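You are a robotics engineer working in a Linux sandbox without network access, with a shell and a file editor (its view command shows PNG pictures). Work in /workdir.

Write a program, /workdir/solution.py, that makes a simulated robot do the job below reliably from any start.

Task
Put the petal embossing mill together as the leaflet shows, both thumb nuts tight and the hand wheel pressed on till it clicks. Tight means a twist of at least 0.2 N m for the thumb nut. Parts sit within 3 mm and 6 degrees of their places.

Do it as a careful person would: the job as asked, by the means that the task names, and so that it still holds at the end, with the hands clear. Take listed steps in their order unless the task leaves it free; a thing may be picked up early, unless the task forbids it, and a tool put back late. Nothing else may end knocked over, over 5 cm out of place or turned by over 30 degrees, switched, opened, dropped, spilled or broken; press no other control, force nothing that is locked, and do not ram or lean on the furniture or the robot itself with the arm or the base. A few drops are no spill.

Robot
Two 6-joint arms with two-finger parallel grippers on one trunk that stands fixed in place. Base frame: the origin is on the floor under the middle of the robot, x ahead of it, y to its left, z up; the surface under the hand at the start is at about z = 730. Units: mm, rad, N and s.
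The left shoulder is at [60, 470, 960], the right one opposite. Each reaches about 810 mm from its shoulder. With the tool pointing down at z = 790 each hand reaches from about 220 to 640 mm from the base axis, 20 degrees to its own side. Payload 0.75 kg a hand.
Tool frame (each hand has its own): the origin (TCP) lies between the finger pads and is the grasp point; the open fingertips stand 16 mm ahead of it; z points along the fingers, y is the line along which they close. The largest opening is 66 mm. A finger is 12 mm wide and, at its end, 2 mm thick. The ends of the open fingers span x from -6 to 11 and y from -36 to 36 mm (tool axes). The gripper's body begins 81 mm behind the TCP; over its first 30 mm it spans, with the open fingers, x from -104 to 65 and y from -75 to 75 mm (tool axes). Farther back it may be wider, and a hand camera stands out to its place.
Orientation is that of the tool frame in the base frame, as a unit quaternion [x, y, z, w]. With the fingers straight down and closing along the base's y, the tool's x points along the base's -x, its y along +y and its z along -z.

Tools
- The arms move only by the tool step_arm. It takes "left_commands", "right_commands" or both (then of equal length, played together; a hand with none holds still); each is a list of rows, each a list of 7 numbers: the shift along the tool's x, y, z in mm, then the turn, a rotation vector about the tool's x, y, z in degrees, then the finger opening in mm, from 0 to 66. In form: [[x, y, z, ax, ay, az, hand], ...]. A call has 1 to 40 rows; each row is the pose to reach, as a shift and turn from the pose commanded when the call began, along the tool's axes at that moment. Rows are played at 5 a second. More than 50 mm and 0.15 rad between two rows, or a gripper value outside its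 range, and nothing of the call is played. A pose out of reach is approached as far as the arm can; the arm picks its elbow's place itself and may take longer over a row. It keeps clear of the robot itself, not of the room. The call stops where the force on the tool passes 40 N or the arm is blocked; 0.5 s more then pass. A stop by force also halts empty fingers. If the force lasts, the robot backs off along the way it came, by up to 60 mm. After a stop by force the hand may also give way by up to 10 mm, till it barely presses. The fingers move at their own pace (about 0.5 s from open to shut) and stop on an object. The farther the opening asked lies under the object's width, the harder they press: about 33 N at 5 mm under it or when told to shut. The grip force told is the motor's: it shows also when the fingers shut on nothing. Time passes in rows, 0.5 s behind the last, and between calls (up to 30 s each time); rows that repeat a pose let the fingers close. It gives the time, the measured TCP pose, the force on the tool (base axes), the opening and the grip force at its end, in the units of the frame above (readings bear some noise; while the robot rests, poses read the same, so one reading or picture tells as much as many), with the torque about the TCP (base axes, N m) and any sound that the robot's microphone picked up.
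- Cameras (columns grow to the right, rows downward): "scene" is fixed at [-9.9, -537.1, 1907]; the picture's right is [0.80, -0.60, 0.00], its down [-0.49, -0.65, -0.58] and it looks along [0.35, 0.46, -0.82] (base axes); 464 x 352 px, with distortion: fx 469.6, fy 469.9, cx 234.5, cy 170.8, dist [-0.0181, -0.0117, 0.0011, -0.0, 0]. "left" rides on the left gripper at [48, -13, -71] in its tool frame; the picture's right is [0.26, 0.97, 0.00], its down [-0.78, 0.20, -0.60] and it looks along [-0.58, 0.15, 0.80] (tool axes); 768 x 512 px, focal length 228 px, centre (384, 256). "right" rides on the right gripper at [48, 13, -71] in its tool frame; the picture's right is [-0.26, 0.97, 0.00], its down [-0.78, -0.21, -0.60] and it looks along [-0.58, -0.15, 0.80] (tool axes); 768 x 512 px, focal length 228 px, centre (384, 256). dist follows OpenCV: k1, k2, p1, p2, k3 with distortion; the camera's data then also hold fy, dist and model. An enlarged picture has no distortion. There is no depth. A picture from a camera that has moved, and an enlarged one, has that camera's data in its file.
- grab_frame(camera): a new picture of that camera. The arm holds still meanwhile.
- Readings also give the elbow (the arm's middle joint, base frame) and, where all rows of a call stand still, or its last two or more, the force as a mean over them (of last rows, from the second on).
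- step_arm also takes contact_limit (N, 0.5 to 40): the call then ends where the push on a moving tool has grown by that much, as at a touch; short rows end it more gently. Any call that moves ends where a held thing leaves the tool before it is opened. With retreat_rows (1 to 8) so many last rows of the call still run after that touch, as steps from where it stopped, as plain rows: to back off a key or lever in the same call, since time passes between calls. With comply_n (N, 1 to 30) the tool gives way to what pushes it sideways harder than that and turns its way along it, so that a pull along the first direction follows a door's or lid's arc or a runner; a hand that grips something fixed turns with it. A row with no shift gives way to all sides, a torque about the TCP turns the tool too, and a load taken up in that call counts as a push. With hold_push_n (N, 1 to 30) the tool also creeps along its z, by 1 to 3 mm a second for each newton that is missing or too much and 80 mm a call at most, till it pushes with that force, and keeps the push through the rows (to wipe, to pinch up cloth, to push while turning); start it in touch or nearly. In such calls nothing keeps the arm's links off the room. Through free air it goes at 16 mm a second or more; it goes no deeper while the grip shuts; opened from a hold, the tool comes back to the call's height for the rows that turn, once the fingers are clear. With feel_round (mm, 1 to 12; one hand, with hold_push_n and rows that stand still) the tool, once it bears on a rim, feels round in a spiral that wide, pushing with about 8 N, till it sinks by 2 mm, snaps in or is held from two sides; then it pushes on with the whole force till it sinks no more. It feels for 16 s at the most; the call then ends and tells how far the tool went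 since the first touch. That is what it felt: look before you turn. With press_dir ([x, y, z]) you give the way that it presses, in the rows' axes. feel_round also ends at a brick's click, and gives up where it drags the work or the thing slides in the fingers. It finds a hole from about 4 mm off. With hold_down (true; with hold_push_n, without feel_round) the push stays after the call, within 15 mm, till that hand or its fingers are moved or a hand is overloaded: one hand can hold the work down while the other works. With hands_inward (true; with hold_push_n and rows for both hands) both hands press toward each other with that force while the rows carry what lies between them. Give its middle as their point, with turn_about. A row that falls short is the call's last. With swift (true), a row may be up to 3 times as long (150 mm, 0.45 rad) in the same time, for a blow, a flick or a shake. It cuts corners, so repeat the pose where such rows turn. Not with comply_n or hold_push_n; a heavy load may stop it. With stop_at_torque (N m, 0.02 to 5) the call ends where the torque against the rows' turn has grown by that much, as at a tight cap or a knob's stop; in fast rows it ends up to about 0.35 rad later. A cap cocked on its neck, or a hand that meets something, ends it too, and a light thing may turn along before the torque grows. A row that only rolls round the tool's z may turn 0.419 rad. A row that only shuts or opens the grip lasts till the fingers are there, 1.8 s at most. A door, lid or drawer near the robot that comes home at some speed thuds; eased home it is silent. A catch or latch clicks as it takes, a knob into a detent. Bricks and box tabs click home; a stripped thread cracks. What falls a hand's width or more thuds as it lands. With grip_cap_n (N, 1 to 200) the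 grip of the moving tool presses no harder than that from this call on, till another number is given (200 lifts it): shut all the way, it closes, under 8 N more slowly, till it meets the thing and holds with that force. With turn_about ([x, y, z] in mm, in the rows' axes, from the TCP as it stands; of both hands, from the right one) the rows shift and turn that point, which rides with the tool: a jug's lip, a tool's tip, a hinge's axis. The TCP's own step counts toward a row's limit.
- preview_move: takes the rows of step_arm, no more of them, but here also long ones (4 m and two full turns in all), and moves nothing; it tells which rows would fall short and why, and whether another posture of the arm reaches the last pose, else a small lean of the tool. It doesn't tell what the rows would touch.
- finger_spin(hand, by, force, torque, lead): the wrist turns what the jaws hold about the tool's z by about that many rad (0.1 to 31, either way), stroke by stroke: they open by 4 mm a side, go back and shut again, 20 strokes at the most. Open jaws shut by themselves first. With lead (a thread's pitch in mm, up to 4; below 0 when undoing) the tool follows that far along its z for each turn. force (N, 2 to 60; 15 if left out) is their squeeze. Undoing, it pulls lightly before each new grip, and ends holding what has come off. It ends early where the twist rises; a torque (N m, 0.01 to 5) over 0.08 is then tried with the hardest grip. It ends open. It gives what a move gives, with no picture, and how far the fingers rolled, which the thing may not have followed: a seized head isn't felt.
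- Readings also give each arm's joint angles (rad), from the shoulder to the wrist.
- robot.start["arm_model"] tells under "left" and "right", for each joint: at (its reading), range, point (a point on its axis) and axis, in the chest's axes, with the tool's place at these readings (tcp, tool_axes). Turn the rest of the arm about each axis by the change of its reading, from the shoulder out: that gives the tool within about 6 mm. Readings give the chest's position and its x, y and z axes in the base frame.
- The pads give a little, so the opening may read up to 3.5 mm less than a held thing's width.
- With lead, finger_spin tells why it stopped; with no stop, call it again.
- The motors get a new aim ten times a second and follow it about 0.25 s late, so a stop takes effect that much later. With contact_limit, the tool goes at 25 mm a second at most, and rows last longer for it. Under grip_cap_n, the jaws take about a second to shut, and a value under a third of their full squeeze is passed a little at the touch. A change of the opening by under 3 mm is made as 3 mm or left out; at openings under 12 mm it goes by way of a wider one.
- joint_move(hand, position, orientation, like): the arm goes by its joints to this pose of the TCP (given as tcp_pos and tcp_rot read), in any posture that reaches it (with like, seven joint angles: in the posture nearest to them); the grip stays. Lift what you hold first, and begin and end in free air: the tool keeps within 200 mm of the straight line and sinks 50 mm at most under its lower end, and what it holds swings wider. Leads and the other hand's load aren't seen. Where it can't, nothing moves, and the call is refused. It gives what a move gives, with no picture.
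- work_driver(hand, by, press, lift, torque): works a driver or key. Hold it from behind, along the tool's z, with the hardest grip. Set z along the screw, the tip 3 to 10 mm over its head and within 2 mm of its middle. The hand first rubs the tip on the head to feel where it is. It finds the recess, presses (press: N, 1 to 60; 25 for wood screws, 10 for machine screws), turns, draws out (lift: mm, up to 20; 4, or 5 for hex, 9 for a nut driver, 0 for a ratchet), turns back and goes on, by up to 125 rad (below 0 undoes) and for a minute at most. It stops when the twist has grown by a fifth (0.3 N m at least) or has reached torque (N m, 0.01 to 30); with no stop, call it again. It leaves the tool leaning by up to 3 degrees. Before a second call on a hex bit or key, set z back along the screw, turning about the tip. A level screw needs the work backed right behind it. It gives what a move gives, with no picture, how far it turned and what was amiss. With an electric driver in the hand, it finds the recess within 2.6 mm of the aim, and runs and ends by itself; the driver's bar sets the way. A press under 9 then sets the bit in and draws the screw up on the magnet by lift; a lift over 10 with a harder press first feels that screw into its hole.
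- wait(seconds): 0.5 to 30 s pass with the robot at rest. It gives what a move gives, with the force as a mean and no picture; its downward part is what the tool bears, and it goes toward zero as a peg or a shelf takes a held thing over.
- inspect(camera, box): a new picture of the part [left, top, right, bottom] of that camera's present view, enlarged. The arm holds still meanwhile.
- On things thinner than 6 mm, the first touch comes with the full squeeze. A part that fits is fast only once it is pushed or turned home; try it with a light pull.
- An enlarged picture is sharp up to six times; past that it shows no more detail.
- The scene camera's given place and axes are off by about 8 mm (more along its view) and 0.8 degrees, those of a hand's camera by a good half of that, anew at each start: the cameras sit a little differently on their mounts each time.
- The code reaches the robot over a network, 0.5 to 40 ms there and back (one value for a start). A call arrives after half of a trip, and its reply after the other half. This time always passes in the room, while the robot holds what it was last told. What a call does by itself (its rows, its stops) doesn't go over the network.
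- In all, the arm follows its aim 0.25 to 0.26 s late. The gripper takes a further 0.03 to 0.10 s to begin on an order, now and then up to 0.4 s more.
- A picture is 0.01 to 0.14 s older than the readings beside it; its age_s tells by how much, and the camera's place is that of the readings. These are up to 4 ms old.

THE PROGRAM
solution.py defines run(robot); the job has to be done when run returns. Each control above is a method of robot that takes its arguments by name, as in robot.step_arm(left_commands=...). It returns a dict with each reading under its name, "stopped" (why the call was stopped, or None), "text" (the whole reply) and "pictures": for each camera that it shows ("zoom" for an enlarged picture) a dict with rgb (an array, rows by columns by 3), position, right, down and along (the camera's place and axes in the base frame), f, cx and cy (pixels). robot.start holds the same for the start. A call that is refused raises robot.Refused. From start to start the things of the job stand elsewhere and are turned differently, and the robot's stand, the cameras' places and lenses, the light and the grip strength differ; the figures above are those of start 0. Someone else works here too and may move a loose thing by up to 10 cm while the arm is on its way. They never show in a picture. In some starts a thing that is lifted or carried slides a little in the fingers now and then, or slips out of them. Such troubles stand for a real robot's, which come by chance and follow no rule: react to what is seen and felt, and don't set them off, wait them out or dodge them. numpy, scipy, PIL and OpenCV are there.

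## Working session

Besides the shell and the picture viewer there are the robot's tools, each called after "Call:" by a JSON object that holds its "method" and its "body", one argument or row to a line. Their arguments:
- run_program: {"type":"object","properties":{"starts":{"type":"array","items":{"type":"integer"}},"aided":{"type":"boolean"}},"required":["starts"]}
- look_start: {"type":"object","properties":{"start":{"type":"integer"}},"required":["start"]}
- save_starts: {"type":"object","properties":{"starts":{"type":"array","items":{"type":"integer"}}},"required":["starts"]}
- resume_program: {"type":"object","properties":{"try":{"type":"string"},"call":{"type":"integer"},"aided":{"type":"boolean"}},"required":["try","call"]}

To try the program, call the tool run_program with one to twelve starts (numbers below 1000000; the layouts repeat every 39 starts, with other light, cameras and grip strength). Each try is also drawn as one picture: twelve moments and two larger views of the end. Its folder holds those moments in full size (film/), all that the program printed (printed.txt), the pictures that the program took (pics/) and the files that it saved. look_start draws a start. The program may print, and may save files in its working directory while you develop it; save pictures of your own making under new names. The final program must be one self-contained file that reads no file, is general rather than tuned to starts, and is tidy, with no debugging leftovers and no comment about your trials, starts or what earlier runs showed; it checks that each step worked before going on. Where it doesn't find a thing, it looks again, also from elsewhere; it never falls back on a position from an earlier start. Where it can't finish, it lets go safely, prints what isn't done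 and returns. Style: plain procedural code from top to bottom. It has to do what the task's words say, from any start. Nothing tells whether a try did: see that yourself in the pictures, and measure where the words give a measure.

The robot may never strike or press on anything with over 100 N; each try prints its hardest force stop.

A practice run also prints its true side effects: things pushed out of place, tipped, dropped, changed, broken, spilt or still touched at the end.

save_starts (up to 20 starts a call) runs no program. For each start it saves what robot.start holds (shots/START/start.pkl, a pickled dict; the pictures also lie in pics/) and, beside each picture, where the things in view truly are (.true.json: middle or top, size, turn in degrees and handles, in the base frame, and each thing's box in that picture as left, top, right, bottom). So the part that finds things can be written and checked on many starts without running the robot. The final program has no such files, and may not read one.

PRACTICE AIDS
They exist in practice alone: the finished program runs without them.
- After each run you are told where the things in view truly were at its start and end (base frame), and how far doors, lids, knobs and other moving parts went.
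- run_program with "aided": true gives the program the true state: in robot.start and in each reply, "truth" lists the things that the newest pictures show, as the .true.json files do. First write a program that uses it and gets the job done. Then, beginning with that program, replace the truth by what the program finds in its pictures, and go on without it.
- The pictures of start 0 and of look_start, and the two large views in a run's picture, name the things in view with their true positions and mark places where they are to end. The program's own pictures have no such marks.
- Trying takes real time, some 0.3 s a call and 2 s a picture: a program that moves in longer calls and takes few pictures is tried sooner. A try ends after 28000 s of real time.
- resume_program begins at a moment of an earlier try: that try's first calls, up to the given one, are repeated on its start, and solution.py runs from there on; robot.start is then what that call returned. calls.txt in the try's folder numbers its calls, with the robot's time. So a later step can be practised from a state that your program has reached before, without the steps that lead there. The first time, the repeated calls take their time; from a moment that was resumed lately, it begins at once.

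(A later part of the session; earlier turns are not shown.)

```bash
cd /workdir; cat src/c_vision.py src/d_motion.py
```

```text
# ---------------------------------------------------------------- fitting shapes to pictures

def view(picture, camera):
    smooth = cv2.GaussianBlur(np.sqrt(picture['rgb'].astype(np.float32) + 8) * 16, (0, 0), 0.8)
    return Record(rgb=picture['rgb'], smooth=smooth, size=np.array(smooth.shape[1::-1]), f=picture['f'],
                  c=np.array([picture['cx'], picture['cy']]) - 0.5, camera=camera, eye=camera[:3, 3], maps={})


def project(V, points):
    x = (points - V.eye) @ V.camera[:3, :3]
    return V.f * x[:, :2] / np.maximum(x[:, 2:], 1) + V.c, x


def on_plane(V, pixels, z):
    """Where the rays through pixels meet a level plane."""
    rays = np.c_[(np.reshape(pixels, (-1, 2)) - V.c) / V.f, np.ones(np.size(pixels) // 2)] @ V.camera[:3, :3].T
    return V.eye + rays * (z - V.eye[2]) / np.minimum(rays[:, 2:], -1e-3)


def hidden(model, T, eye, points, grow):
    """Which points a shape hides from the eye."""
    eye, points = carry(inv(T), [eye])[0], carry(inv(T), points)
    rays = unit(points - eye)
    near = np.flatnonzero(np.linalg.norm(np.cross(rays, model.centre - eye), axis=1) < model.radius + 3)
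    normals, offsets = model.planes[:, :3], model.planes[:, 3] - grow
    a, b = points[near] @ normals.T + offsets, normals @ eye + offsets
    t = a / (a - b + 1e-9)
    enter = np.maximum.reduceat(np.where(a > 0, np.where(b > 0, 2, t), 0), model.first, axis=1)
    leave = np.minimum.reduceat(np.where((b > 0) & (a <= 0), t, 1), model.first, axis=1)
    result = np.zeros(len(points), bool)
    result[near] = (enter < leave).any(1)
    return result


def visible(V, model, T, others, most=1200):
    """The edge samples of a shape that should show in a view. others lists the (shape, pose) that may hide them."""
    to_eye = carry(inv(T), [V.eye])[0] - model.at
    a, b = (to_eye * model.n1).sum(1), (to_eye * model.n2).sum(1)
    points = carry(T, model.at)
    pixels, x = project(V, points)
    i = np.flatnonzero(np.where(model.shallow, a * b < 0, np.maximum(a, b) > 0) & (x[:, 2] > 15)
                       & (pixels > 3).all(1) & (pixels < V.size - 4).all(1))
    i = i[::len(i) // most + 1]
    for other, U, grow in [(model, T, -0.05)] + [(m, U, 0.7) for m, U in others]:
        i = i[~hidden(other, U, V.eye, points[i], grow)]
    return i


def traces(V, model, T, i):
    """Edge samples in space and in the picture, with their normals and lengths there."""
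    points = carry(T, model.at[i])
    pixels, x = project(V, points)
    along = project(V, points + 0.1 * model.tangent[i] @ T[:3, :3].T)[0] - pixels
    length = np.linalg.norm(along, axis=1) + 1e-9
    return points, x, pixels, along[:, ::-1] * [-1, 1] / length[:, None], 10 * length * model.length[i]


def edges_across(V, pixels, normals, reach):
    """Offsets and strengths of the picture's edges along each normal."""
    s = np.arange(-reach - 1, reach + 2)
    grids = [(pixels + k * normals[:, ::-1] * [1, -1])[:, None] + s[:, None] * normals[:, None] for k in (-1.5, 0, 1.5)]
    profile = sum(cv2.remap(V.smooth, g.astype(np.float32), None, cv2.INTER_LINEAR, borderMode=cv2.BORDER_REPLICATE) for g in grids) / 3
    slope = np.linalg.norm(profile[:, 2:] - profile[:, :-2], axis=2) / 2
    before, here, after = slope[:, :-2], slope[:, 1:-1], slope[:, 2:]
    peak = (here >= before) & (here > after)
    where = s[2:-2] + np.where(peak, 0.5 * (before - after) / np.minimum(before - 2 * here + after, -1e-6), 0)
    return where, peak * here ** 2 / (here ** 2 + 16) * np.clip(here - 1, 0, 1)


def belief(T, shifts, turns, axes=np.eye(3)):
    """A pose with its uncertainty: mm and degrees along the given axes."""
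    weights = [axes * np.broadcast_to(sd, 3) ** -2.0 @ axes.T for sd in (np.array(shifts, float), np.array(turns) * DEG)]
    return Record(T=T, weight=np.block([[weights[0], np.zeros((3, 3))], [np.zeros((3, 3)), weights[1]]]))


def refine(views, model, T, prior, others, widths=(6, 4, 2.5, 1.5, 1.2)):
    """Pull a shape's edges onto those of the pictures. The score is the share of edges found."""
    for width in widths:
        centre, rows = carry(T, [model.centre])[0], []
        for V in views:
            i = visible(V, model, T, others)
            if len(i) > 5:
                points, x, pixels, n, length = traces(V, model, T, i)
                g = (V.f / x[:, 2:] * np.c_[n, -(n * x[:, :2]).sum(1) / x[:, 2]]) @ V.camera[:3, :3].T
                rows.append((np.c_[g, np.cross(points - centre, g)], length, *edges_across(V, pixels, n, int(3 * width + 2))))
        if not rows:
            return Record(T=T, score=0.0, weight=prior.weight)
        J, length, where, strength = map(np.concatenate, zip(*rows))
        drift, d = gap(prior.T @ shift(model.centre), T @ shift(model.centre)), np.zeros(6)
        for _ in range(6):
            match = strength * np.exp(-(where - (J @ d)[:, None]) ** 2 / (2 * width ** 2))
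            total = match.sum(1)
            k = np.minimum(length, 8) / 8 * total / (total + 0.15) * 0.3 / width ** 2
            weight = J.T @ (k[:, None] * J) + prior.weight
            d = np.linalg.solve(weight, J.T @ (k * (match * where).sum(1) / (total + 1e-9)) - prior.weight @ drift)
        T = nudge(T, d, centre)
    return Record(T=T, score=float(match.max(1) @ length / length.sum()), weight=weight)


def edge_maps(V, scale):
    """Edge strength for twelve directions, in a reduced picture."""
    if scale not in V.maps:
        small = cv2.resize(V.smooth, None, fx=1 / scale, fy=1 / scale, interpolation=cv2.INTER_AREA)
        gx, gy = cv2.Sobel(small, -1, 1, 0) / 8, cv2.Sobel(small, -1, 0, 1) / 8
        xx, yy, xy = (gx * gx).sum(2), (gy * gy).sum(2), (gx * gy).sum(2)
        angle, strength = np.arctan2(2 * xy, xx - yy), (xx + yy) / (xx + yy + 25)
        maps = [strength * np.maximum(np.cos(angle - k * np.pi / 6), 0) ** 2 for k in range(12)]
        V.maps[scale] = np.array([np.pad(cv2.GaussianBlur(m, (0, 0), 0.9), 1) for m in maps], np.float32)
    return V.maps[scale]


def sweep(V, model, poses, reach, others, keep=3):
    """Slide each pose over the picture by up to reach mm; gives the poses that match best."""
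    found, scale = [], None
    for T in poses:
        i = visible(V, model, T, others, 350)
        if len(i) < 12:
            continue
        points, x, pixels, n, length = traces(V, model, T, i)
        middle = x.mean(0)
        scale = scale or int(np.clip(round(max(reach, 6) * V.f / middle[2] / 11), 1, 8))
        maps, steps = edge_maps(V, scale), min(int(reach * V.f / middle[2] / scale) + 1, 20)
        s = np.arange(-steps, steps + 1)
        j = np.searchsorted(np.cumsum(length), np.linspace(0, length.sum(), 150, endpoint=False))
        direction = np.round(np.arctan2(n[j, 1], n[j, 0]) * 12 / np.pi).astype(int) % 12
        u, v = np.round((pixels[j] + 0.5) / scale + 0.5).astype(int).T[:, :, None, None]
        votes = maps[direction[:, None, None], np.clip(v + s[:, None], 0, maps.shape[1] - 1),
                     np.clip(u + s, 0, maps.shape[2] - 1)].mean(0)
        for row, column in np.argwhere((votes == cv2.dilate(votes, np.ones((5, 5)))) & (votes > 0.88 * votes.max()))[:3]:
            ray = unit(middle / middle[2] + np.array([s[column], s[row], 0]) * scale / V.f)
            found.append((votes[row, column], shift(V.camera[:3, :3] @ (ray * np.linalg.norm(middle) - middle)) @ T))
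    return [T for _, T in sorted(found, key=lambda f: -f[0])[:keep]]


def silhouette(V, shapes, grow=0):
    mask = np.zeros(V.size[::-1], np.uint8)
    for model, T in shapes:
        for P in model.pieces:
            pixels, x = project(V, carry(T, P))
            if (x[:, 2] > 1).sum() > 2 and x[:, 2].min() > -25:
                cv2.fillConvexPoly(mask, cv2.convexHull(np.clip(pixels, -9000, 9000).round().astype(np.int32)), 1)
    return (cv2.dilate(mask, np.ones((2 * grow + 1,) * 2)) if grow else mask) > 0


def chroma(rgb):
    light = np.log(cv2.GaussianBlur(rgb.astype(np.float32), (0, 0), 0.8) + 6)
    return np.dstack([light[..., 0] - light[..., 1], light[..., 2] - light[..., 1], light.max(2)])


def board_tint(rgb, otherwise):
    tint = chroma(rgb)[::3, ::3]
    purple = (tint[..., 1] > 0.08) & (np.abs(tint[..., 0] - 0.15) < 0.25) & (tint[..., 2] > 4)
    return np.median(tint[purple], 0) if purple.mean() > 0.03 else otherwise


def colours(V):
    """Masks of the colours that matter, judged against the purple of the board."""
    if 'colours' not in V.maps:
        red, blue, light = np.moveaxis(chroma(V.rgb) - board_tint(V.rgb, V.tint), 2, 0)
        grey = (red + 0.2 * blue < -0.075) & (red > -0.3) & (blue < -0.16) & (blue > -0.55)
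        gold = (red < 0.45) & ((blue < -1.02) | ((blue < -0.7) & (red < 0)))
        V.maps['colours'] = dict(
            teal=red < -0.35, red=(red > 0.45) & (blue > -0.9), gold=gold, pale=grey & (light > -0.45),
            dark=(light < -0.5) & (np.abs(red + 0.05) < 0.2) & (blue > -0.5) & (grey | (light < -0.8)),
            wood=(blue < -0.42) & (red > 0.03) & (red < 0.45) & ~gold, board=(blue > -0.13) & (np.abs(red) < 0.15) & (light > -0.8))
    return V.maps['colours']


def coverage(V, model, T, names, others):
    """How much of a shape's outline has its colours, how much of a rim round it has them too, and how much is in view."""
    whole = silhouette(V, [(model, T)])
    depth = np.linalg.norm(carry(T, [model.centre])[0] - V.eye)
    probes = carry(T, model.centre + 0.9 * (model.skin[::len(model.skin) // 40 + 1] - model.centre))
    clear = ~silhouette(V, [(m, U) for m, U in others if hidden(m, U, V.eye, probes, 0).any()], 2)
    mask = np.any([colours(V)[n] for n in names], 0)
    rim = cv2.dilate(whole.astype(np.uint8), np.ones((2 * int(3 * V.f / depth) + 3,) * 2)).astype(bool) & ~whole & clear
    inside = whole & clear
    return mask[inside].sum() / (inside.sum() + 1), mask[rim].sum() / (rim.sum() + 1), inside.sum() / (whole.sum() + 1)


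# ---------------------------------------------------------------- what the robot knows

W = Record()
TABLE_Z, BOARD_THICKNESS, WIDE_OPEN = 730.0, 9.0, 66.0
STAND = solid([box(-300, 182, -640, 640, 780, 836)] + [lathe([(85, 836), (70, 1000)], 8, 60, 470 * s) for s in (1, -1)])


def camera_pose(h, q, offsets):
    return forward(h, q + offsets[:6]) @ pose(turn(offsets[9:]), offsets[6:9]) @ W.arms[h].mount


def offsets_of(h, state=None):
    """The calibration of an arm: six joint offsets, then the shift and turn of its hand."""
    return (W.state if state is None else state)[:12] if h == 'left' else (W.state if state is None else state)[12:24]


def frame_pose(state=None):
    state = W.state if state is None else state
    return pose(turn(state[27] * Z), state[24:27])


def tool_pose(h, q=None):
    offsets = offsets_of(h)
    return forward(h, (W.arms[h].q if q is None else q) + offsets[:6]) @ pose(turn(offsets[9:]), offsets[6:9])


def joints_for(h, T):
    offsets = offsets_of(h)
    return backward(h, T @ inv(pose(turn(offsets[9:]), offsets[6:9]))) - offsets[:6]


def in_reach(q):
    return ((q > JOINT_LOW) & (q < JOINT_HIGH)).all(-1)


def seated_shapes():
    return [(t.kind.model, frame_pose() @ t.seat) for t in W.things if t.seat is not None]


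def loose_shapes(skip=None):
    return [(t.kind.model, t.T) for t in W.things if t.seat is None and t is not skip and not any(t is a.held for a in W.arms.values())]


def mill_shapes():
    return [(W.frame, frame_pose())] + seated_shapes() if W.frame_known else []


def obstacles(skip=None):
    return W.fixed + W.holders + mill_shapes() + loose_shapes(skip)


def clearance(points, spare, shapes, far=25.0):
    """For each row of points, the least room to the shapes, up to far."""
    room = np.full(len(points), far)
    spare = np.broadcast_to(spare, points.shape[1])
    row_low, row_high = points.min(1), points.max(1)
    for model, T in shapes:
        corners = carry(T, box(*np.c_[model.low, model.high].ravel()))
        low, high = corners.min(0) - far, corners.max(0) + far
        rows = np.flatnonzero(((row_high > low) & (row_low < high)).all(1))
        r, c = np.nonzero(((points[rows] > low) & (points[rows] < high)).all(2))
        for k in range(0, len(r), 20000):
            i, j = rows[r[k:k + 20000]], c[k:k + 20000]
            np.minimum.at(room, i, distance(model, carry(inv(T), points[i, j])) - spare[j])
    return room


def hand_room(h, q, opening, shapes):
    """The room that hand and forearm have in the postures q. The thin studs are tested against the hand's body."""
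    points, spare = hand_skin(opening)
    _, elbow, wrist, _ = links(h, q + offsets_of(h)[:6])
    T = tool_pose(h, q)
    forearm = wrist[:, None] + np.linspace(0, 0.5, 5)[:, None] * (elbow - wrist)[:, None] - 38 * Z
    room = clearance(np.concatenate([carry(T, points), forearm], 1), np.r_[spare, np.full(5, 15)], shapes)
    if any(model is W.frame for model, _ in shapes):
        studs = carry(inv(T) @ frame_pose(), np.array([[s * STUD_X, s * CHEEK_Y, STUD_TOP - 3] for s in (1, -1)]))
        room = np.minimum(room, distance(gripper(opening, 4), studs.reshape(-1, 3)).reshape(-1, 2).min(1) - 6)
    return room


def free_room(h, q, opening, shapes):
    """The room that the hand has together with what it holds."""
    arm = W.arms[h]
    room = hand_room(h, q, opening, shapes)
    if arm.held:
        room = np.minimum(room, clearance(carry(tool_pose(h, q) @ arm.grip, arm.held.kind.model.skin), 0, shapes))
    return room


# ---------------------------------------------------------------- moving

DROOP = np.array([0, -0.17, -0.04, -1.0, -0.8, 0]) * DEG
FRICTION = np.array([0.11, 0.6, 0.31, 0.15, 0.07, 0.13]) * DEG
FRICTION_BY_LOAD = np.array([0, 0.066, 0, 0, 0, 0]) * DEG
RUN_UP = np.array([0.2, 0.6, 0.4, 0.3, 0.3, 0.3]) * DEG


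def take_in(reply):
    """Note the readings of a reply. The coarse joint angles are sharpened by the tool's position."""
    for h, arm in W.arms.items():
        q = np.delete(reply[h + '_joint angles'], 2)
        axes, elbow, wrist, T = links(h, q)
        J = np.cross(axes, T[:3, 3] - np.array([shoulder(h), shoulder(h), elbow, elbow, wrist, wrist])).T
        arm.q = q + J.T @ np.linalg.solve(J @ J.T + 350 ** 2 * np.eye(3), reply[h + '_tcp_pos'] - T[:3, 3])
        arm.opening, arm.force = reply[h + '_opening'], np.array(reply[h + '_ft_force'])
    W.reply = reply #D
    return reply


def lead(h, q, way):
    """How far the aim must lie from q for the soft joints to stop there when they come from the given sides."""
    arm = W.arms[h]
    torques = weight_torques(h, q, arm.held.kind.mass if arm.held else 0.0)
    return DROOP * torques + way * (FRICTION + FRICTION_BY_LOAD * np.abs(torques)) + np.where(way > 0, *arm.trim)


def command(h, aim):
    """Send the joints to an aim. This is the more exact way to move, and it leaves the aim known."""
    T = forward(h, aim)
    try:
        reply = W.robot.joint_move(hand=h, position=T[:3, 3].tolist(), like=np.insert(aim, 2, 0).tolist(),
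                                   orientation=Rotation.from_matrix(T[:3, :3]).as_quat().tolist())
    except W.robot.Refused as refusal:
        raise Trouble(f'the {h} arm cannot move so: {refusal}')
    W.arms[h].aim = aim
    return take_in(reply)


def anchor(h):
    """Let the arm rest where it stands."""
    arm = W.arms[h]
    arm.goal = arm.q
    command(h, arm.q + (lead(h, arm.q, np.ones(6)) + lead(h, arm.q, -np.ones(6))) / 2)


def check_stop(h, reply):
    if reply['stopped']:
        log('stopped', reply['text']) #D
        anchor(h)
        raise Trouble(f'the {h} arm was stopped: {reply["stopped"]}')


def step(h, q, way, learn=0.0):
    """A short move to the posture q, each joint going the given way. The allowance learns this share of the miss."""
    arm = W.arms[h]
    arm.goal, arm.way = q, way
    check_stop(h, command(h, q + lead(h, q, way)))
    note_drive(h, learn) #D
    arm.trim += learn * np.clip(q - arm.q, -0.6 * DEG, 0.6 * DEG) * np.array([way > 0, way < 0])


def drive(h, path, **options):
    """Take the arm through the postures of path, one a row, making up for droop and friction."""
    arm = W.arms[h]
    aims, last, moved = [arm.aim], arm.q, np.zeros(6, bool)
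    for q in path:
        going = np.abs(q - last) > 0.02 * DEG
        arm.way, last, moved = np.where(going, np.sign(q - last), arm.way), np.where(going, q, last), moved | going
        aim = np.where(moved, last + lead(h, last, arm.way), arm.aim)
        row = gap(forward(h, aims[-1]), forward(h, aim))
        n = int(max(np.linalg.norm(row[:3]) / 46, np.linalg.norm(row[3:]) / 0.14)) + 1
        aims += list(np.linspace(aims[-1], aim, n + 1)[1:])
    for k in range(1, len(aims), 40):
        steps = inv(forward(h, arm.aim)) @ forward(h, np.array(aims[k:k + 40]))
        rows = np.c_[steps[:, :3, 3], rotvec(steps) / DEG, np.full(len(steps), arm.fingers)]
        reply = take_in(W.robot.step_arm(**{h + '_commands': rows.tolist()}, **options))
        arm.aim, arm.goal = aims[k:k + 40][-1], last
        check_stop(h, reply)
    return reply


def path_length(h, q):
    T = forward(h, q)
    turns = np.linalg.norm(rotvec(inv(T[:-1]) @ T[1:]), axis=1)
    steps = np.max([np.linalg.norm(np.diff(T[:, :3, 3], axis=0), axis=1), 270 * turns, 200 * np.abs(np.diff(q, axis=0)).max(1)], 0)
    return np.r_[0, np.cumsum(steps)]


def follow(h, q, speed, **options):
    """Go along a finely spaced path at up to speed mm a row, starting and ending gently."""
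    s, marks = path_length(h, q), [0.0]
    while marks[-1] < s[-1]:
        marks.append(marks[-1] + min(speed, 1.2 + 1.5 * marks[-1], 8 + 0.8 * (s[-1] - marks[-1])))
    marks = s[-1] * (1 - np.array(marks[-2::-1] or [0]) / (marks[-1] + 1e-9))
    return drive(h, np.array([np.interp(marks, s, joint) for joint in q.T]).T, **options)


def line(h, A, B, n=15):
    """Postures along a straight line between two tool poses."""
    q = joints_for(h, between(A, B, np.linspace(0, 1, n)))
    if not ((q > LIMIT_LOW) & (q < LIMIT_HIGH))[1:].all() or np.abs(np.diff(q, axis=0)).max() > 0.5:
        raise Trouble(f'the {h} arm cannot reach there')
    return q


def glide(h, T, speed=12, **options):
    return follow(h, line(h, tool_pose(h), T), speed, **options)


def arrive(h, T, way, within):
    """Bring the tool to within so many mm of the line through T along way, with every joint ready to go on along it."""
    if np.linalg.norm(gap(tool_pose(h), T)[:3]) > 16:
        glide(h, shift(-6 * way) @ T)
    q, beyond = line(h, T, shift(8 * way) @ T, 2)
    sides = np.where(beyond >= q, 1, -1)
    for attempt in range(6):
        run_up = q - sides * RUN_UP
        back = np.where(np.abs(run_up - W.arms[h].q) > 0.1 * DEG, np.sign(run_up - W.arms[h].q), -sides)
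        step(h, run_up, back, 0.6 * (attempt > 0))
        step(h, q, sides, 0.6 if attempt > 1 else 0.9)
        miss = gap(tool_pose(h), T)
        log('   arrive', miss[:3], miss[3:] / DEG) #D
        if np.linalg.norm(np.cross(miss[:3], way)) < within * (1 + attempt / 7) and abs(miss[:3] @ way) < 1 + within:
            break


def advance(h, offset):
    """Go on from the last goal by a short offset. Gives how far the tool then lags behind."""
    arm = W.arms[h]
    end = shift(offset) @ tool_pose(h, arm.goal)
    before, q = line(h, shift(-unit(offset)) @ end, end, 2)
    step(h, q, np.where(np.abs(q - before) > 0.003 * DEG, np.sign(q - before), arm.way))
    log('   advance', offset, 'miss', gap(tool_pose(h), end)[:3], gap(tool_pose(h), end)[3:] / DEG, 'force', arm.force) #D
    return gap(tool_pose(h), end)[:3] @ unit(offset)


def set_fingers(h, opening, **options):
    W.arms[h].fingers = float(np.clip(opening, 0, WIDE_OPEN))
    return drive(h, [W.arms[h].q] * 2, **options)


def route(h, goal):
    """A path to the posture goal that keeps clear of everything known, lifted no higher than need be."""
    start, opening = W.arms[h].q, max(W.arms[h].opening, W.arms[h].fingers)

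    def lifted(q, height):
        raised = np.clip(joints_for(h, shift(height * Z) @ tool_pose(h, q)), JOINT_LOW, JOINT_HIGH)
        return raised if np.abs(raised - q).max() < 1.2 else q - [0, height / 500, 0, 0, 0, 0]

    heights = (0, 35, 80, 140, 220)
    ways = [[start, lifted(start, a), lifted((start + goal) / 2, m), lifted(goal, b), goal]
            for a in heights for b in heights for m in {(a + b) / 2, max(a, b) + 70}]
    paths = [np.vstack([np.linspace(p, q, int(np.abs(q - p).max() / 0.03) + 1, endpoint=False) for p, q in zip(w, w[1:])] + [goal])
             for w in ways]
    shapes = obstacles() + W.leaflet + W.unseen
    ends, best = free_room(h, np.array([start, goal]), opening, shapes), (-np.inf, None)
    for path, s in sorted(((p, path_length(h, p)) for p in paths), key=lambda c: c[1][-1]):
        need = np.minimum(18, np.minimum(ends[0] + 0.15 * s, ends[1] + 0.15 * (s[-1] - s)) - 1.5)
        margin = (free_room(h, path, opening, shapes) - need).min()
        if margin > best[0]:
            best = margin, path
        if margin > 0:
            break
    if best[0] < -5:
        raise Trouble(f'the {h} arm has no free way')
    return best[1]


def home(h):
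    return joints_for(h, pose(pointing(0.0, 0.2), [370, 500 * SIDE[h], 1010]))


def travel(h, goal, alone=True):
    """Take the arm to a posture. The other arm gets out of the way first, unless it has work there."""
    other = W.arms[h].other
    if alone and np.abs(W.arms[other].q - home(other)).max() > 0.2:
        follow(other, route(other, home(other)), 40)
    if np.abs(goal - W.arms[h].q).max() > 0.003:
        follow(h, route(h, goal), 30 if W.arms[h].held else 40)
```

```bash
cd /workdir; cat src/e_world.py
```

```text
# ---------------------------------------------------------------- looking

BLOB_AREAS = {'rubber roller': (600, 3300), 'hand wheel': (700, 3300), 'brass roller': (700, 3300), 'bridge plate': (2500, 11000),
              'feed table': (700, 5000), 'thumb nut': (90, 800), 'pressure block': (100, 1200), 'bearing block': (170, 1800)}


def place_view(V):
    V.camera = camera_pose(V.hand, V.q, offsets_of(V.hand))
    V.eye, V.tool = V.camera[:3, 3], tool_pose(V.hand, V.q)
    V.own = [(V.gripper, V.tool), (STAND, np.eye(4))]
    return V


def hand_view(h, picture):
    arm = W.arms[h]
    V = view(picture, np.eye(4))
    as_read = pose(np.array([picture[k] for k in ('right', 'down', 'along')]).T, picture['position'])
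    V.hand, V.tint, V.gripper = h, arm.tint, gripper(arm.opening, 1)
    V.q = backward(h, as_read @ inv(CAMERA_MOUNT[h]))
    keep(V) #D
    return place_view(V)


def look(h, centre=None, radius=0.0):
    """A picture by the hand's camera: the whole of it, or enlarged round a place."""
    arm = W.arms[h]
    if centre is not None:
        x = carry(inv(camera_pose(h, arm.q, offsets_of(h))), [centre])[0]
        depth = max(x[2], 20)
        half = np.array([1.5, 1]) * np.clip(arm.focal * radius * np.linalg.norm(x) / depth ** 2, 43, 256)
        middle = np.clip(arm.focal * x[:2] / depth + [384, 256], half, [768, 512] - half)
        if half[1] < 220:
            corners = np.r_[middle - half, middle + half].round().astype(int).tolist()
            return hand_view(h, W.robot.inspect(camera=h, box=corners)['pictures']['zoom'])
    picture = W.robot.grab_frame(camera=h)['pictures'][h]
    arm.tint = board_tint(picture['rgb'], arm.tint)
    return hand_view(h, picture)


def middle_of(model, T):
    return carry(T, [model.centre])[0]


def look_at(h, thing):
    T = tool_pose(h) @ W.arms[h].grip if thing is W.arms[h].held else thing.T
    return look(h, middle_of(thing.kind.model, T), 1.3 * thing.kind.model.radius + 10)


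def find_mount(h, picture):
    """Where the camera truly sits on the hand, from the edges of the fingers in its picture."""
    V, fingers = view(picture, CAMERA_MOUNT[h]), finger_shape(W.arms[h].opening)
    fingers.length = fingers.length * np.where(fingers.at[:, 2] > -36, 1, 1e-4)
    poses = [shift((CAMERA_MOUNT[h][:3, 3] - [4, 0, 0]) * s) for s in (-0.12, -0.06, 0, 0.06, 0.12)]
    fits = [refine([V], fingers, T, belief(np.eye(4), 5, 0.2), []) for T in sweep(V, fingers, poses, 12, [], 5)]
    best = max(fits, key=lambda f: f.score)
    log('mount', h, best.score, gap(np.eye(4), inv(best.T))[:3]) #D
    return inv(best.T) @ CAMERA_MOUNT[h] if best.score > 0.5 else None


def calibrate(V, fit):
    """Kalman update of the arm's offsets and the frame's place from a sighting of the frame."""
    centre = shift(W.frame.centre)
    sighted = inv(V.camera) @ fit.T @ centre
    noise = 4 * np.linalg.inv(fit.weight) + np.diag(np.repeat([0.5, 0.15 * DEG], 3) ** 2)
    steps = np.tile(np.repeat([1e-4, 1e-4, 0.02, 1e-4], 3), 2).tolist() + [0.02, 0.02, 0.02, 1e-4]

    def miss(state):
        return gap(frame_pose(state) @ centre, camera_pose(V.hand, V.q, offsets_of(V.hand, state)) @ sighted)

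    for drift in (0.15, 3, 60):
        spread, state = W.spread + np.diag(np.r_[np.zeros(24), drift, drift, 0, drift / 150] ** 2), W.state
        for _ in range(3):
            now = miss(state)
            J = np.array([(miss(state + d) - now) / d.sum() for d in np.diag(steps)]).T
            surprise, S = now + J @ (W.state - state), J @ spread @ J.T + noise
            gain = spread @ J.T @ np.linalg.inv(S)
            state = W.state - gain @ surprise
        oddness = surprise @ np.linalg.solve(S, surprise)
        log('  frame', V.hand, fit.score, surprise[:3], surprise[3:] / DEG, oddness, level=1) #D
        if oddness < 30:
            W.state, W.spread = state, spread - gain @ J @ spread
            return True
    return False


def covers(V, skip=None):
    """Everything that may hide something from a view."""
    arm = W.arms[V.hand]
    held = [(arm.held.kind.model, V.tool @ arm.grip)] if arm.held and arm.held is not skip else []
    return V.own + held + loose_shapes(skip)


def sight_frame(views, guesses=(), reach=25):
    """Find the frame in views from one posture and learn from it. Gives its pose as these views show it."""
    V, F = views[0], frame_pose()
    others = covers(V) + seated_shapes()
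    fits = [] if len(guesses) else [refine(views, W.frame, F, belief(F, 5, 1.5), others)]
    if not fits or fits[0].score < 0.5:
        guesses = guesses if len(guesses) else F @ spin(np.outer([-8, -4, 0, 4, 8], DEG * Z))
        fits += [refine(views, W.frame, T, belief(T, 20, 5), others, (12, 8, 5, 3, 2, 1.2)) for T in sweep(V, W.frame, guesses, reach, others, 5)]
    fit = max(fits, key=lambda f: f.score, default=None)
    if fit: show(V, W.frame, fit.T, others, f'frame {fit.score:.2f}') #D
    if fit is None or fit.score < 0.42:
        return None
    teal, _, in_view = coverage(V, W.frame, fit.T, ['teal'], others)
    sighted = inv(V.camera) @ fit.T
    if teal < 0.55 or in_view < 0.1 or not calibrate(V, fit):
        return None
    for U in views:
        place_view(U)
    return V.camera @ sighted


def blobs(V, mask, z, areas):
    """Middles and outlines of the patches of a mask whose size, were they at height z, is within areas."""
    mask = cv2.morphologyEx(mask.astype(np.uint8), cv2.MORPH_OPEN, np.ones((3, 3)))
    n, labels, stats, centres = cv2.connectedComponentsWithStats(cv2.morphologyEx(mask, cv2.MORPH_CLOSE, np.ones((3, 3))))
    found = []
    for i in range(1, n):
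        place = on_plane(V, centres[i], z)[0]
        x = project(V, place[None])[1][0]
        area = stats[i, 4] * x[2] ** 3 / V.f ** 2 / np.linalg.norm(x)
        if areas[0] < area < areas[1] and np.linalg.norm(x) < 650 and place[0] > 140:
            found.append((area, place, np.argwhere(labels == i)[:, ::-1]))
    return [f[1:] for f in sorted(found, key=lambda f: -f[0])]


def find_frame(V):
    """Search a whole picture for the frame."""
    others = covers(V) + seated_shapes()
    for place, _ in blobs(V, colours(V)['teal'], TABLE_Z + 45, (4000, 45000))[:2]:
        guesses = shift(np.r_[place[:2], W.state[26]]) @ turns_about(Z, 60) @ shift([10, 0, 0])
        fits = [refine([V], W.frame, T, belief(T, 20, 5), others, (12, 8, 5, 3, 2, 1.2)) for T in sweep(V, W.frame, guesses, 45, others, 6)]
        fit = max(fits, key=lambda f: f.score, default=None)
        if fit and fit.score > 0.58 and coverage(V, W.frame, fit.T, ['teal'], others)[2] > 0.55:
            W.state[[24, 25, 27]] = fit.T[0, 3], fit.T[1, 3], np.arctan2(fit.T[1, 0], fit.T[0, 0])
            W.spread[[24, 25, 27], [24, 25, 27]] += [100 ** 2, 100 ** 2, 1]
            if calibrate(V, fit):
                W.frame_known = True
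                place_view(V)
                return True
    return False


def strain(q):
    """How awkward postures are."""
    limits = np.maximum(np.maximum(JOINT_LOW + 0.22 - q, q - JOINT_HIGH + 0.22), 0) / 0.22
    return np.where(in_reach(q), 0.5 * (limits ** 2).sum(-1) + 0.1 * np.abs(q[..., 3]) + 0.05 * np.abs(q[..., 5]), np.inf)


def viewpoint(h, target, away, tried=()):
    """A posture that shows a place from above and clear of the fingers, unlike the postures tried."""
    arm = W.arms[h]
    grid = np.meshgrid(np.arange(12) * 30 * DEG, np.array([8, 22, 36, 50]) * DEG, np.arange(12) * 30 * DEG, [1, 1.3])
    yaw, tilt, roll, far = [g.ravel() for g in grid]
    R = pointing(yaw, tilt, roll)
    eyes = target - away * far[:, None] * R[..., 2]
    q = joints_for(h, pose(R @ align(unit([0, -0.4, 1]), Z), eyes) @ inv(arm.mount))
    cost = strain(q) + 1.2 * tilt + 2 * (far - 1) + 0.15 * np.abs(q - arm.q).sum(1)
    for other_hand, other in tried:
        eye = camera_pose(other_hand, other, offsets_of(other_hand))[:3, 3]
        cost += 1.5 * np.exp(-((unit(eyes - target) - unit(eye - target)) ** 2).sum(1) / 0.2)
        cost += (other_hand == h) * 0.8 * np.exp(-(q - other)[:, 5] ** 2)
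    screens = [(STAND, np.eye(4))] + [s for s in mill_shapes()[:1] if np.linalg.norm(middle_of(*s) - target) > 60]
    shapes = obstacles() + W.leaflet + W.unseen
    for i in np.argsort(cost)[:min(150, np.isfinite(cost).sum())]:
        if not any(hidden(m, T, eyes[i], target[None], 8)[0] for m, T in screens) and free_room(h, q[i:i + 1], WIDE_OPEN, shapes)[0] > 24:
            return q[i]
    return None


def go_and_see(target, away, tried, hands=None):
    """Bring a camera over a place, by the nearer arm if it can. Gives the hand."""
    for h in hands or sorted(SIDE, key=lambda h: np.linalg.norm(shoulder(h) - target)):
        q = viewpoint(h, target, away, tried)
        if q is not None:
            W.arms[h].fingers = W.arms[h].fingers if W.arms[h].held else WIDE_OPEN
            travel(h, q)
            tried.append((h, q))
            return h
    raise Trouble('a place is out of sight')


def floor_under(place):
    x = carry(inv(W.board), [place])[0]
    return W.board[2, 3] - BOARD_THICKNESS * (abs(x[0]) > BOARD.high[0] or abs(x[1]) > BOARD.high[1])


def likely_rest(kind, T):
    """What is to be believed of a part that seems to lie at T: if it is nearly level, it lies level."""
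    ups = (kind.rests[:, None] @ kind.same)[..., 2, :3].reshape(-1, 3) @ T[:3, :3].T
    up, centre = ups[np.argmax(ups[:, 2])], middle_of(kind.model, T)
    if up[2] < np.cos(8.5 * DEG):
        return belief(T, 5, 5)
    tilt, axis = rotvec(align(up, Z)), T[:3, :3] @ kind.axis
    level = nudge(T, np.r_[0, 0, 0, tilt - axis * (tilt @ axis)], centre)
    height = carry(level, kind.model.corners)[:, 2].min() - floor_under(centre)
    if abs(height) > 3.5:
        return belief(level, [10, 10, 4], [2, 2, 20])
    return belief(shift(-height * Z) @ level, [10, 10, 1.5], [1, 1, 20])


def fit_part(views, kind, T, prior, others, widths=(9, 6, 4, 2.5, 1.5, 1.2)):
    """Refine a part's pose. A round part is kept from turning about its own axis."""
    axis = np.r_[0, 0, 0, T[:3, :3] @ kind.axis]
    return refine(views, kind.model, T, Record(T=prior.T, weight=prior.weight + 1e7 * np.outer(axis, axis)), others, widths)


def best_match(V, kind, poses, reach, others, sd=(6, 8), keep=4):
    """The best fit of a part that starts from any of the poses, judged by its edges and its colour."""
    best = Record(quality=0.0, score=0.0, T=poses[0])
    for T in sweep(V, kind.model, poses, reach, others, keep):
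        fit = fit_part([V], kind, T, belief(T, *sd), others, (9, 6, 4, 2.5, 1.5))
        inside, rim, in_view = coverage(V, kind.model, fit.T, kind.colours, others)
        fit.quality = fit.score * min(1, inside / 0.7) * (1 - max(0, rim - 0.25)) * min(1, in_view / 0.45)
        fit.inside, fit.rim = inside, rim #D
        best = max(best, fit, key=lambda f: f.quality)
    return best


def identify(V, kind, place, skip=None):
    """The pose of a part of this kind near a place, however it lies, or None."""
    model, others = kind.model, covers(V, skip) + mill_shapes()
    lying = shift(np.r_[place[:2], floor_under(place) + kind.lifted / 2]) @ turns_about(Z, int(16 + 0.55 * model.radius))[:, None] @ kind.rests
    lying = lying.reshape(-1, 4, 4)
    best = best_match(V, kind, lying, 7 + 0.2 * model.radius, others, keep=6)
    if best.quality < 0.68 and model.radius < 50:
        leaning = [nudge(T, np.r_[0, 0, 3, 23 * DEG * a], middle_of(model, T)) for T in lying for a in (X, Y, -X, -Y)]
        best = max(best, best_match(V, kind, leaning, 9, others, keep=6), key=lambda f: f.quality)
    show(V, model, best.T, others, f'{kind.name[:7]} {best.score:.2f} {best.quality:.2f}') #D
    if best.quality < 0.42:
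        return None
    return fit_part([V], kind, best.T, likely_rest(kind, best.T), others, (2.5, 1.5)).T


def find_again(thing, views):
    """Find a part near where it is thought to lie, in views of which the first is the newest."""
    kind, V = thing.kind, views[0]
    others, centre = covers(V, thing) + mill_shapes(), middle_of(kind.model, thing.T)
    poses = [nudge(thing.T, np.r_[0, 0, 0, a * DEG * Z], centre) for a in (0, -5, 5)]
    best = best_match(V, kind, poses, 12, others, keep=3)
    show(V, kind.model, best.T, others, f'again {best.score:.2f} {best.quality:.2f}') #D
    if best.quality < 0.45:
        return False
    still = np.linalg.norm(middle_of(kind.model, best.T) - centre) < 4
    thing.T = fit_part(views if still else views[:1], kind, best.T, likely_rest(kind, best.T), others, (4, 2.5, 1.5, 1.2)).T
    return True


def note_holder(kind, T):
    """A part that lies above the board has its holder under it."""
    low, centre = carry(T, kind.model.corners)[:, 2].min(), middle_of(kind.model, T)
    if kind.lifted and low > W.board[2, 3] + 3 and not any(np.linalg.norm(U[:2, 3] - centre[:2]) < 30 for _, U in W.holders):
        top = centre[2] - 3 * (kind.name == 'bridge plate') - W.board[2, 3]
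        half = [13, 0.62 * (kind.model.high - kind.model.centre)[1] + 5]
        yaw = np.arctan2(-T[0, 1], T[1, 1])
        W.holders.append((solid([box(-half[0], half[0], -half[1], half[1], 0, top)]), pose(turn(yaw * Z), np.r_[centre[:2], W.board[2, 3]])))


def note_wood(V, unexplained):
    """Take wooden things on the board for obstacles."""
    top = W.board[2, 3]
    on_board = silhouette(V, [(solid([box(-155, 155, -395, 395, -1, 0)]), W.board)])
    for place, pixels in blobs(V, colours(V)['wood'] & unexplained & on_board, top + 12, (200, 2500)):
        steep = unit(V.eye - place)[2] > 0.75
        if steep and not any(np.linalg.norm(U[:2, 3] - place[:2]) < 60 for _, U in W.holders):
            low, high = [cv2.convexHull((on_plane(V, pixels, z) - place)[:, :2].astype(np.float32)) for z in (top, top + 20)]
            area, outline = cv2.intersectConvexConvex(low, high)
            if area > 60:
                W.holders.append((solid([prism(outline[:, 0], 2, 0, 24)]), shift(np.r_[place[:2], top])))
                log('holder at', place, area) #D


def missing(name):
    return sum(n == name for n, _ in SEATS) - sum(t.kind.name == name for t in W.things)


def scan(V):
    """Bring the list of loose parts up to date with a whole picture just taken."""
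    for thing in [t for t in W.things if t.seat is None and not any(t is a.held for a in W.arms.values())]:
        pixel, x = project(V, middle_of(thing.kind.model, thing.T)[None])
        if 30 < x[0, 2] < 450 and (pixel > 25).all() and (pixel < V.size - 25).all():
            inside, _, in_view = coverage(V, thing.kind.model, thing.T, thing.kind.colours, covers(V, thing) + mill_shapes())
            if in_view > 0.7 and inside < 0.2 and not find_again(thing, [look_at(V.hand, thing)]):
                log('gone', thing.kind.name, inside) #D
                W.things = [t for t in W.things if t is not thing]
    close_ups = []
    for name, areas in BLOB_AREAS.items():
        kind = W.kinds[name]
        unexplained = ~silhouette(V, covers(V) + mill_shapes(), 2)
        for place, pixels in blobs(V, colours(V)[kind.colours[0]] & unexplained, W.board[2, 3] + 15, areas):
            x = carry(inv(W.board), [place])[0]
            whole = (pixels > 1).all() and (pixels < V.size - 2).all()
            if missing(name) <= 0 or not whole or not -215 < x[0] < 270 or abs(x[1]) > 560 or np.linalg.norm(place - V.eye) > 480:
                continue
            size = 1.35 * kind.model.radius + 10
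            near = [U for U, p, r in close_ups if np.linalg.norm(p - place) < 10 and size <= r < 1.7 * size]
            U = near[0] if near else look(V.hand, place, size)
            close_ups.append((U, place, size))
            T = identify(U, kind, place)
            if T is not None and all(np.linalg.norm(middle_of(*s) - middle_of(kind.model, T)) > 14 for s in loose_shapes()):
                W.things.append(Record(kind=kind, T=T, seat=None))
                note_holder(kind, T)
                log('found', name, middle_of(kind.model, T), 'up', T[2, :3], 'yaw', np.arctan2(T[1, 0], T[0, 0]) / DEG) #D
    note_wood(V, ~silhouette(V, covers(V) + mill_shapes(), 3))


BOARD = shape([box(-170, 170, -410, 410, -BOARD_THICKNESS, 0)], step=6)


def find_board(views):
    """Fit the board to the purple in the views; behind it the leaflet stands."""
    points = []
    for V in map(place_view, views):
        for _, pixels in blobs(V, colours(V)['board'], W.state[26], (15000, np.inf)):
            points.append(on_plane(V, pixels[::5], W.state[26])[:, :2])
    if not points:
        raise Trouble('the board is not to be seen')
    centre, size, angle = cv2.minAreaRect(np.vstack(points).astype(np.float32))
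    yaw = ((angle + 90 * (size[0] > size[1]) + 90) % 180 - 90) * DEG
    T = pose(turn(yaw * Z), np.r_[centre, W.state[26]])
    W.board = refine(views, BOARD, T, belief(T, [30, 30, 0.1], [0.01, 0.01, 3]), [], (16, 10, 6, 3, 2)).T
    W.fixed = [(STAND, np.eye(4)), (BOARD, W.board), (solid([box(-600, 900, -1200, 1200, -90, -BOARD_THICKNESS)]), W.board)]
    W.leaflet = [(solid([prism([[205, -9], [400, 270], [500, 270], [500, -9]], 1, -330, 330)]), W.board)]
    W.unseen = [(solid([box(-220, 260, -520, 520, 0, 40)]), W.board)]
    log('board', W.board[:3, 3], rotvec(W.board) / DEG, size) #D


def search(names, places=None):
    """Look over the board, from ever new sides, until no part of these kinds is missing."""
    tried = []
    grid = [(0, 270), (0, -270), (110, 0), (-130, 0), (130, 330), (130, -330), (-140, 330), (-140, -330), (130, 150), (130, -150)]
    targets = list(places or []) + list(carry(W.board, np.c_[grid, np.zeros(len(grid))]))
    for target in targets + targets:
        if all(missing(n) <= 0 for n in names):
            return True
        try:
            scan(look(go_and_see(target, 290, tried)))
        except Trouble as trouble:
            log('search:', trouble) #D
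            continue
    return all(missing(n) <= 0 for n in names)


def survey():
    """Find the frame, calibrate both arms on it, then find the board and the parts."""
    tried, wide = [], []
    found = any(find_frame(hand_view(h, W.robot.start['pictures'][h])) for h in SIDE)
    for x, y in [(460, 110), (460, -110), (460, 330), (460, -330), (380, 0), (560, 0)]:
        found = found or find_frame(look(go_and_see(np.array([x, y, TABLE_Z]), 380, tried)))
    if not found:
        raise Trouble('the frame is not to be seen')
    for h in ('right', 'left'):
        tried, sightings = [], 0
        while sightings < 3:
            if len(tried) > 7:
                raise Trouble(f'the {h} arm cannot be calibrated on the frame')
            centre = middle_of(W.frame, frame_pose())
            wide.append(look(go_and_see(centre, 270, tried, [h])))
            sightings += sight_frame([look(h, centre, 130), wide[-1]], reach=40) is not None or find_frame(place_view(wide[-1]))
    find_board(wide)
    scan(wide[-1])
    search(W.kinds)


def begin(robot):
    W.robot, W.frame, W.kinds, W.frame_known = robot, frame_shape(), part_kinds(), False
    W.things, W.holders, W.leaflet, W.unseen, W.lost_at = [], [], [], [], None
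    W.fixed = [(STAND, np.eye(4)), (solid([box(100, 1300, -1200, 1200, 600, TABLE_Z + 150)]), np.eye(4))]
    W.state = np.r_[np.zeros(24), 0, 0, TABLE_Z + BOARD_THICKNESS, 0]
    W.spread = np.diag(np.r_[np.tile(np.repeat([2.5 * DEG, 2.5 * DEG, 1.5, 0.4 * DEG], 3), 2), 1, 1, 1.5, 0.01] ** 2)
    W.arms = {h: Record(other=other, held=None, grip=None, width=0.0, fingers=WIDE_OPEN, way=np.zeros(6), trim=np.zeros((2, 6)))
              for h, other in (('left', 'right'), ('right', 'left'))}
    take_in(robot.start)
    for h, arm in W.arms.items():
        picture = robot.start['pictures'][h]
        arm.focal, arm.tint = picture['f'], board_tint(picture['rgb'], np.array([0.12, 0.22, 4.8]))
        mount = find_mount(h, picture)
        arm.mount = CAMERA_MOUNT[h] if mount is None else mount
    for h in SIDE:
        anchor(h)
```

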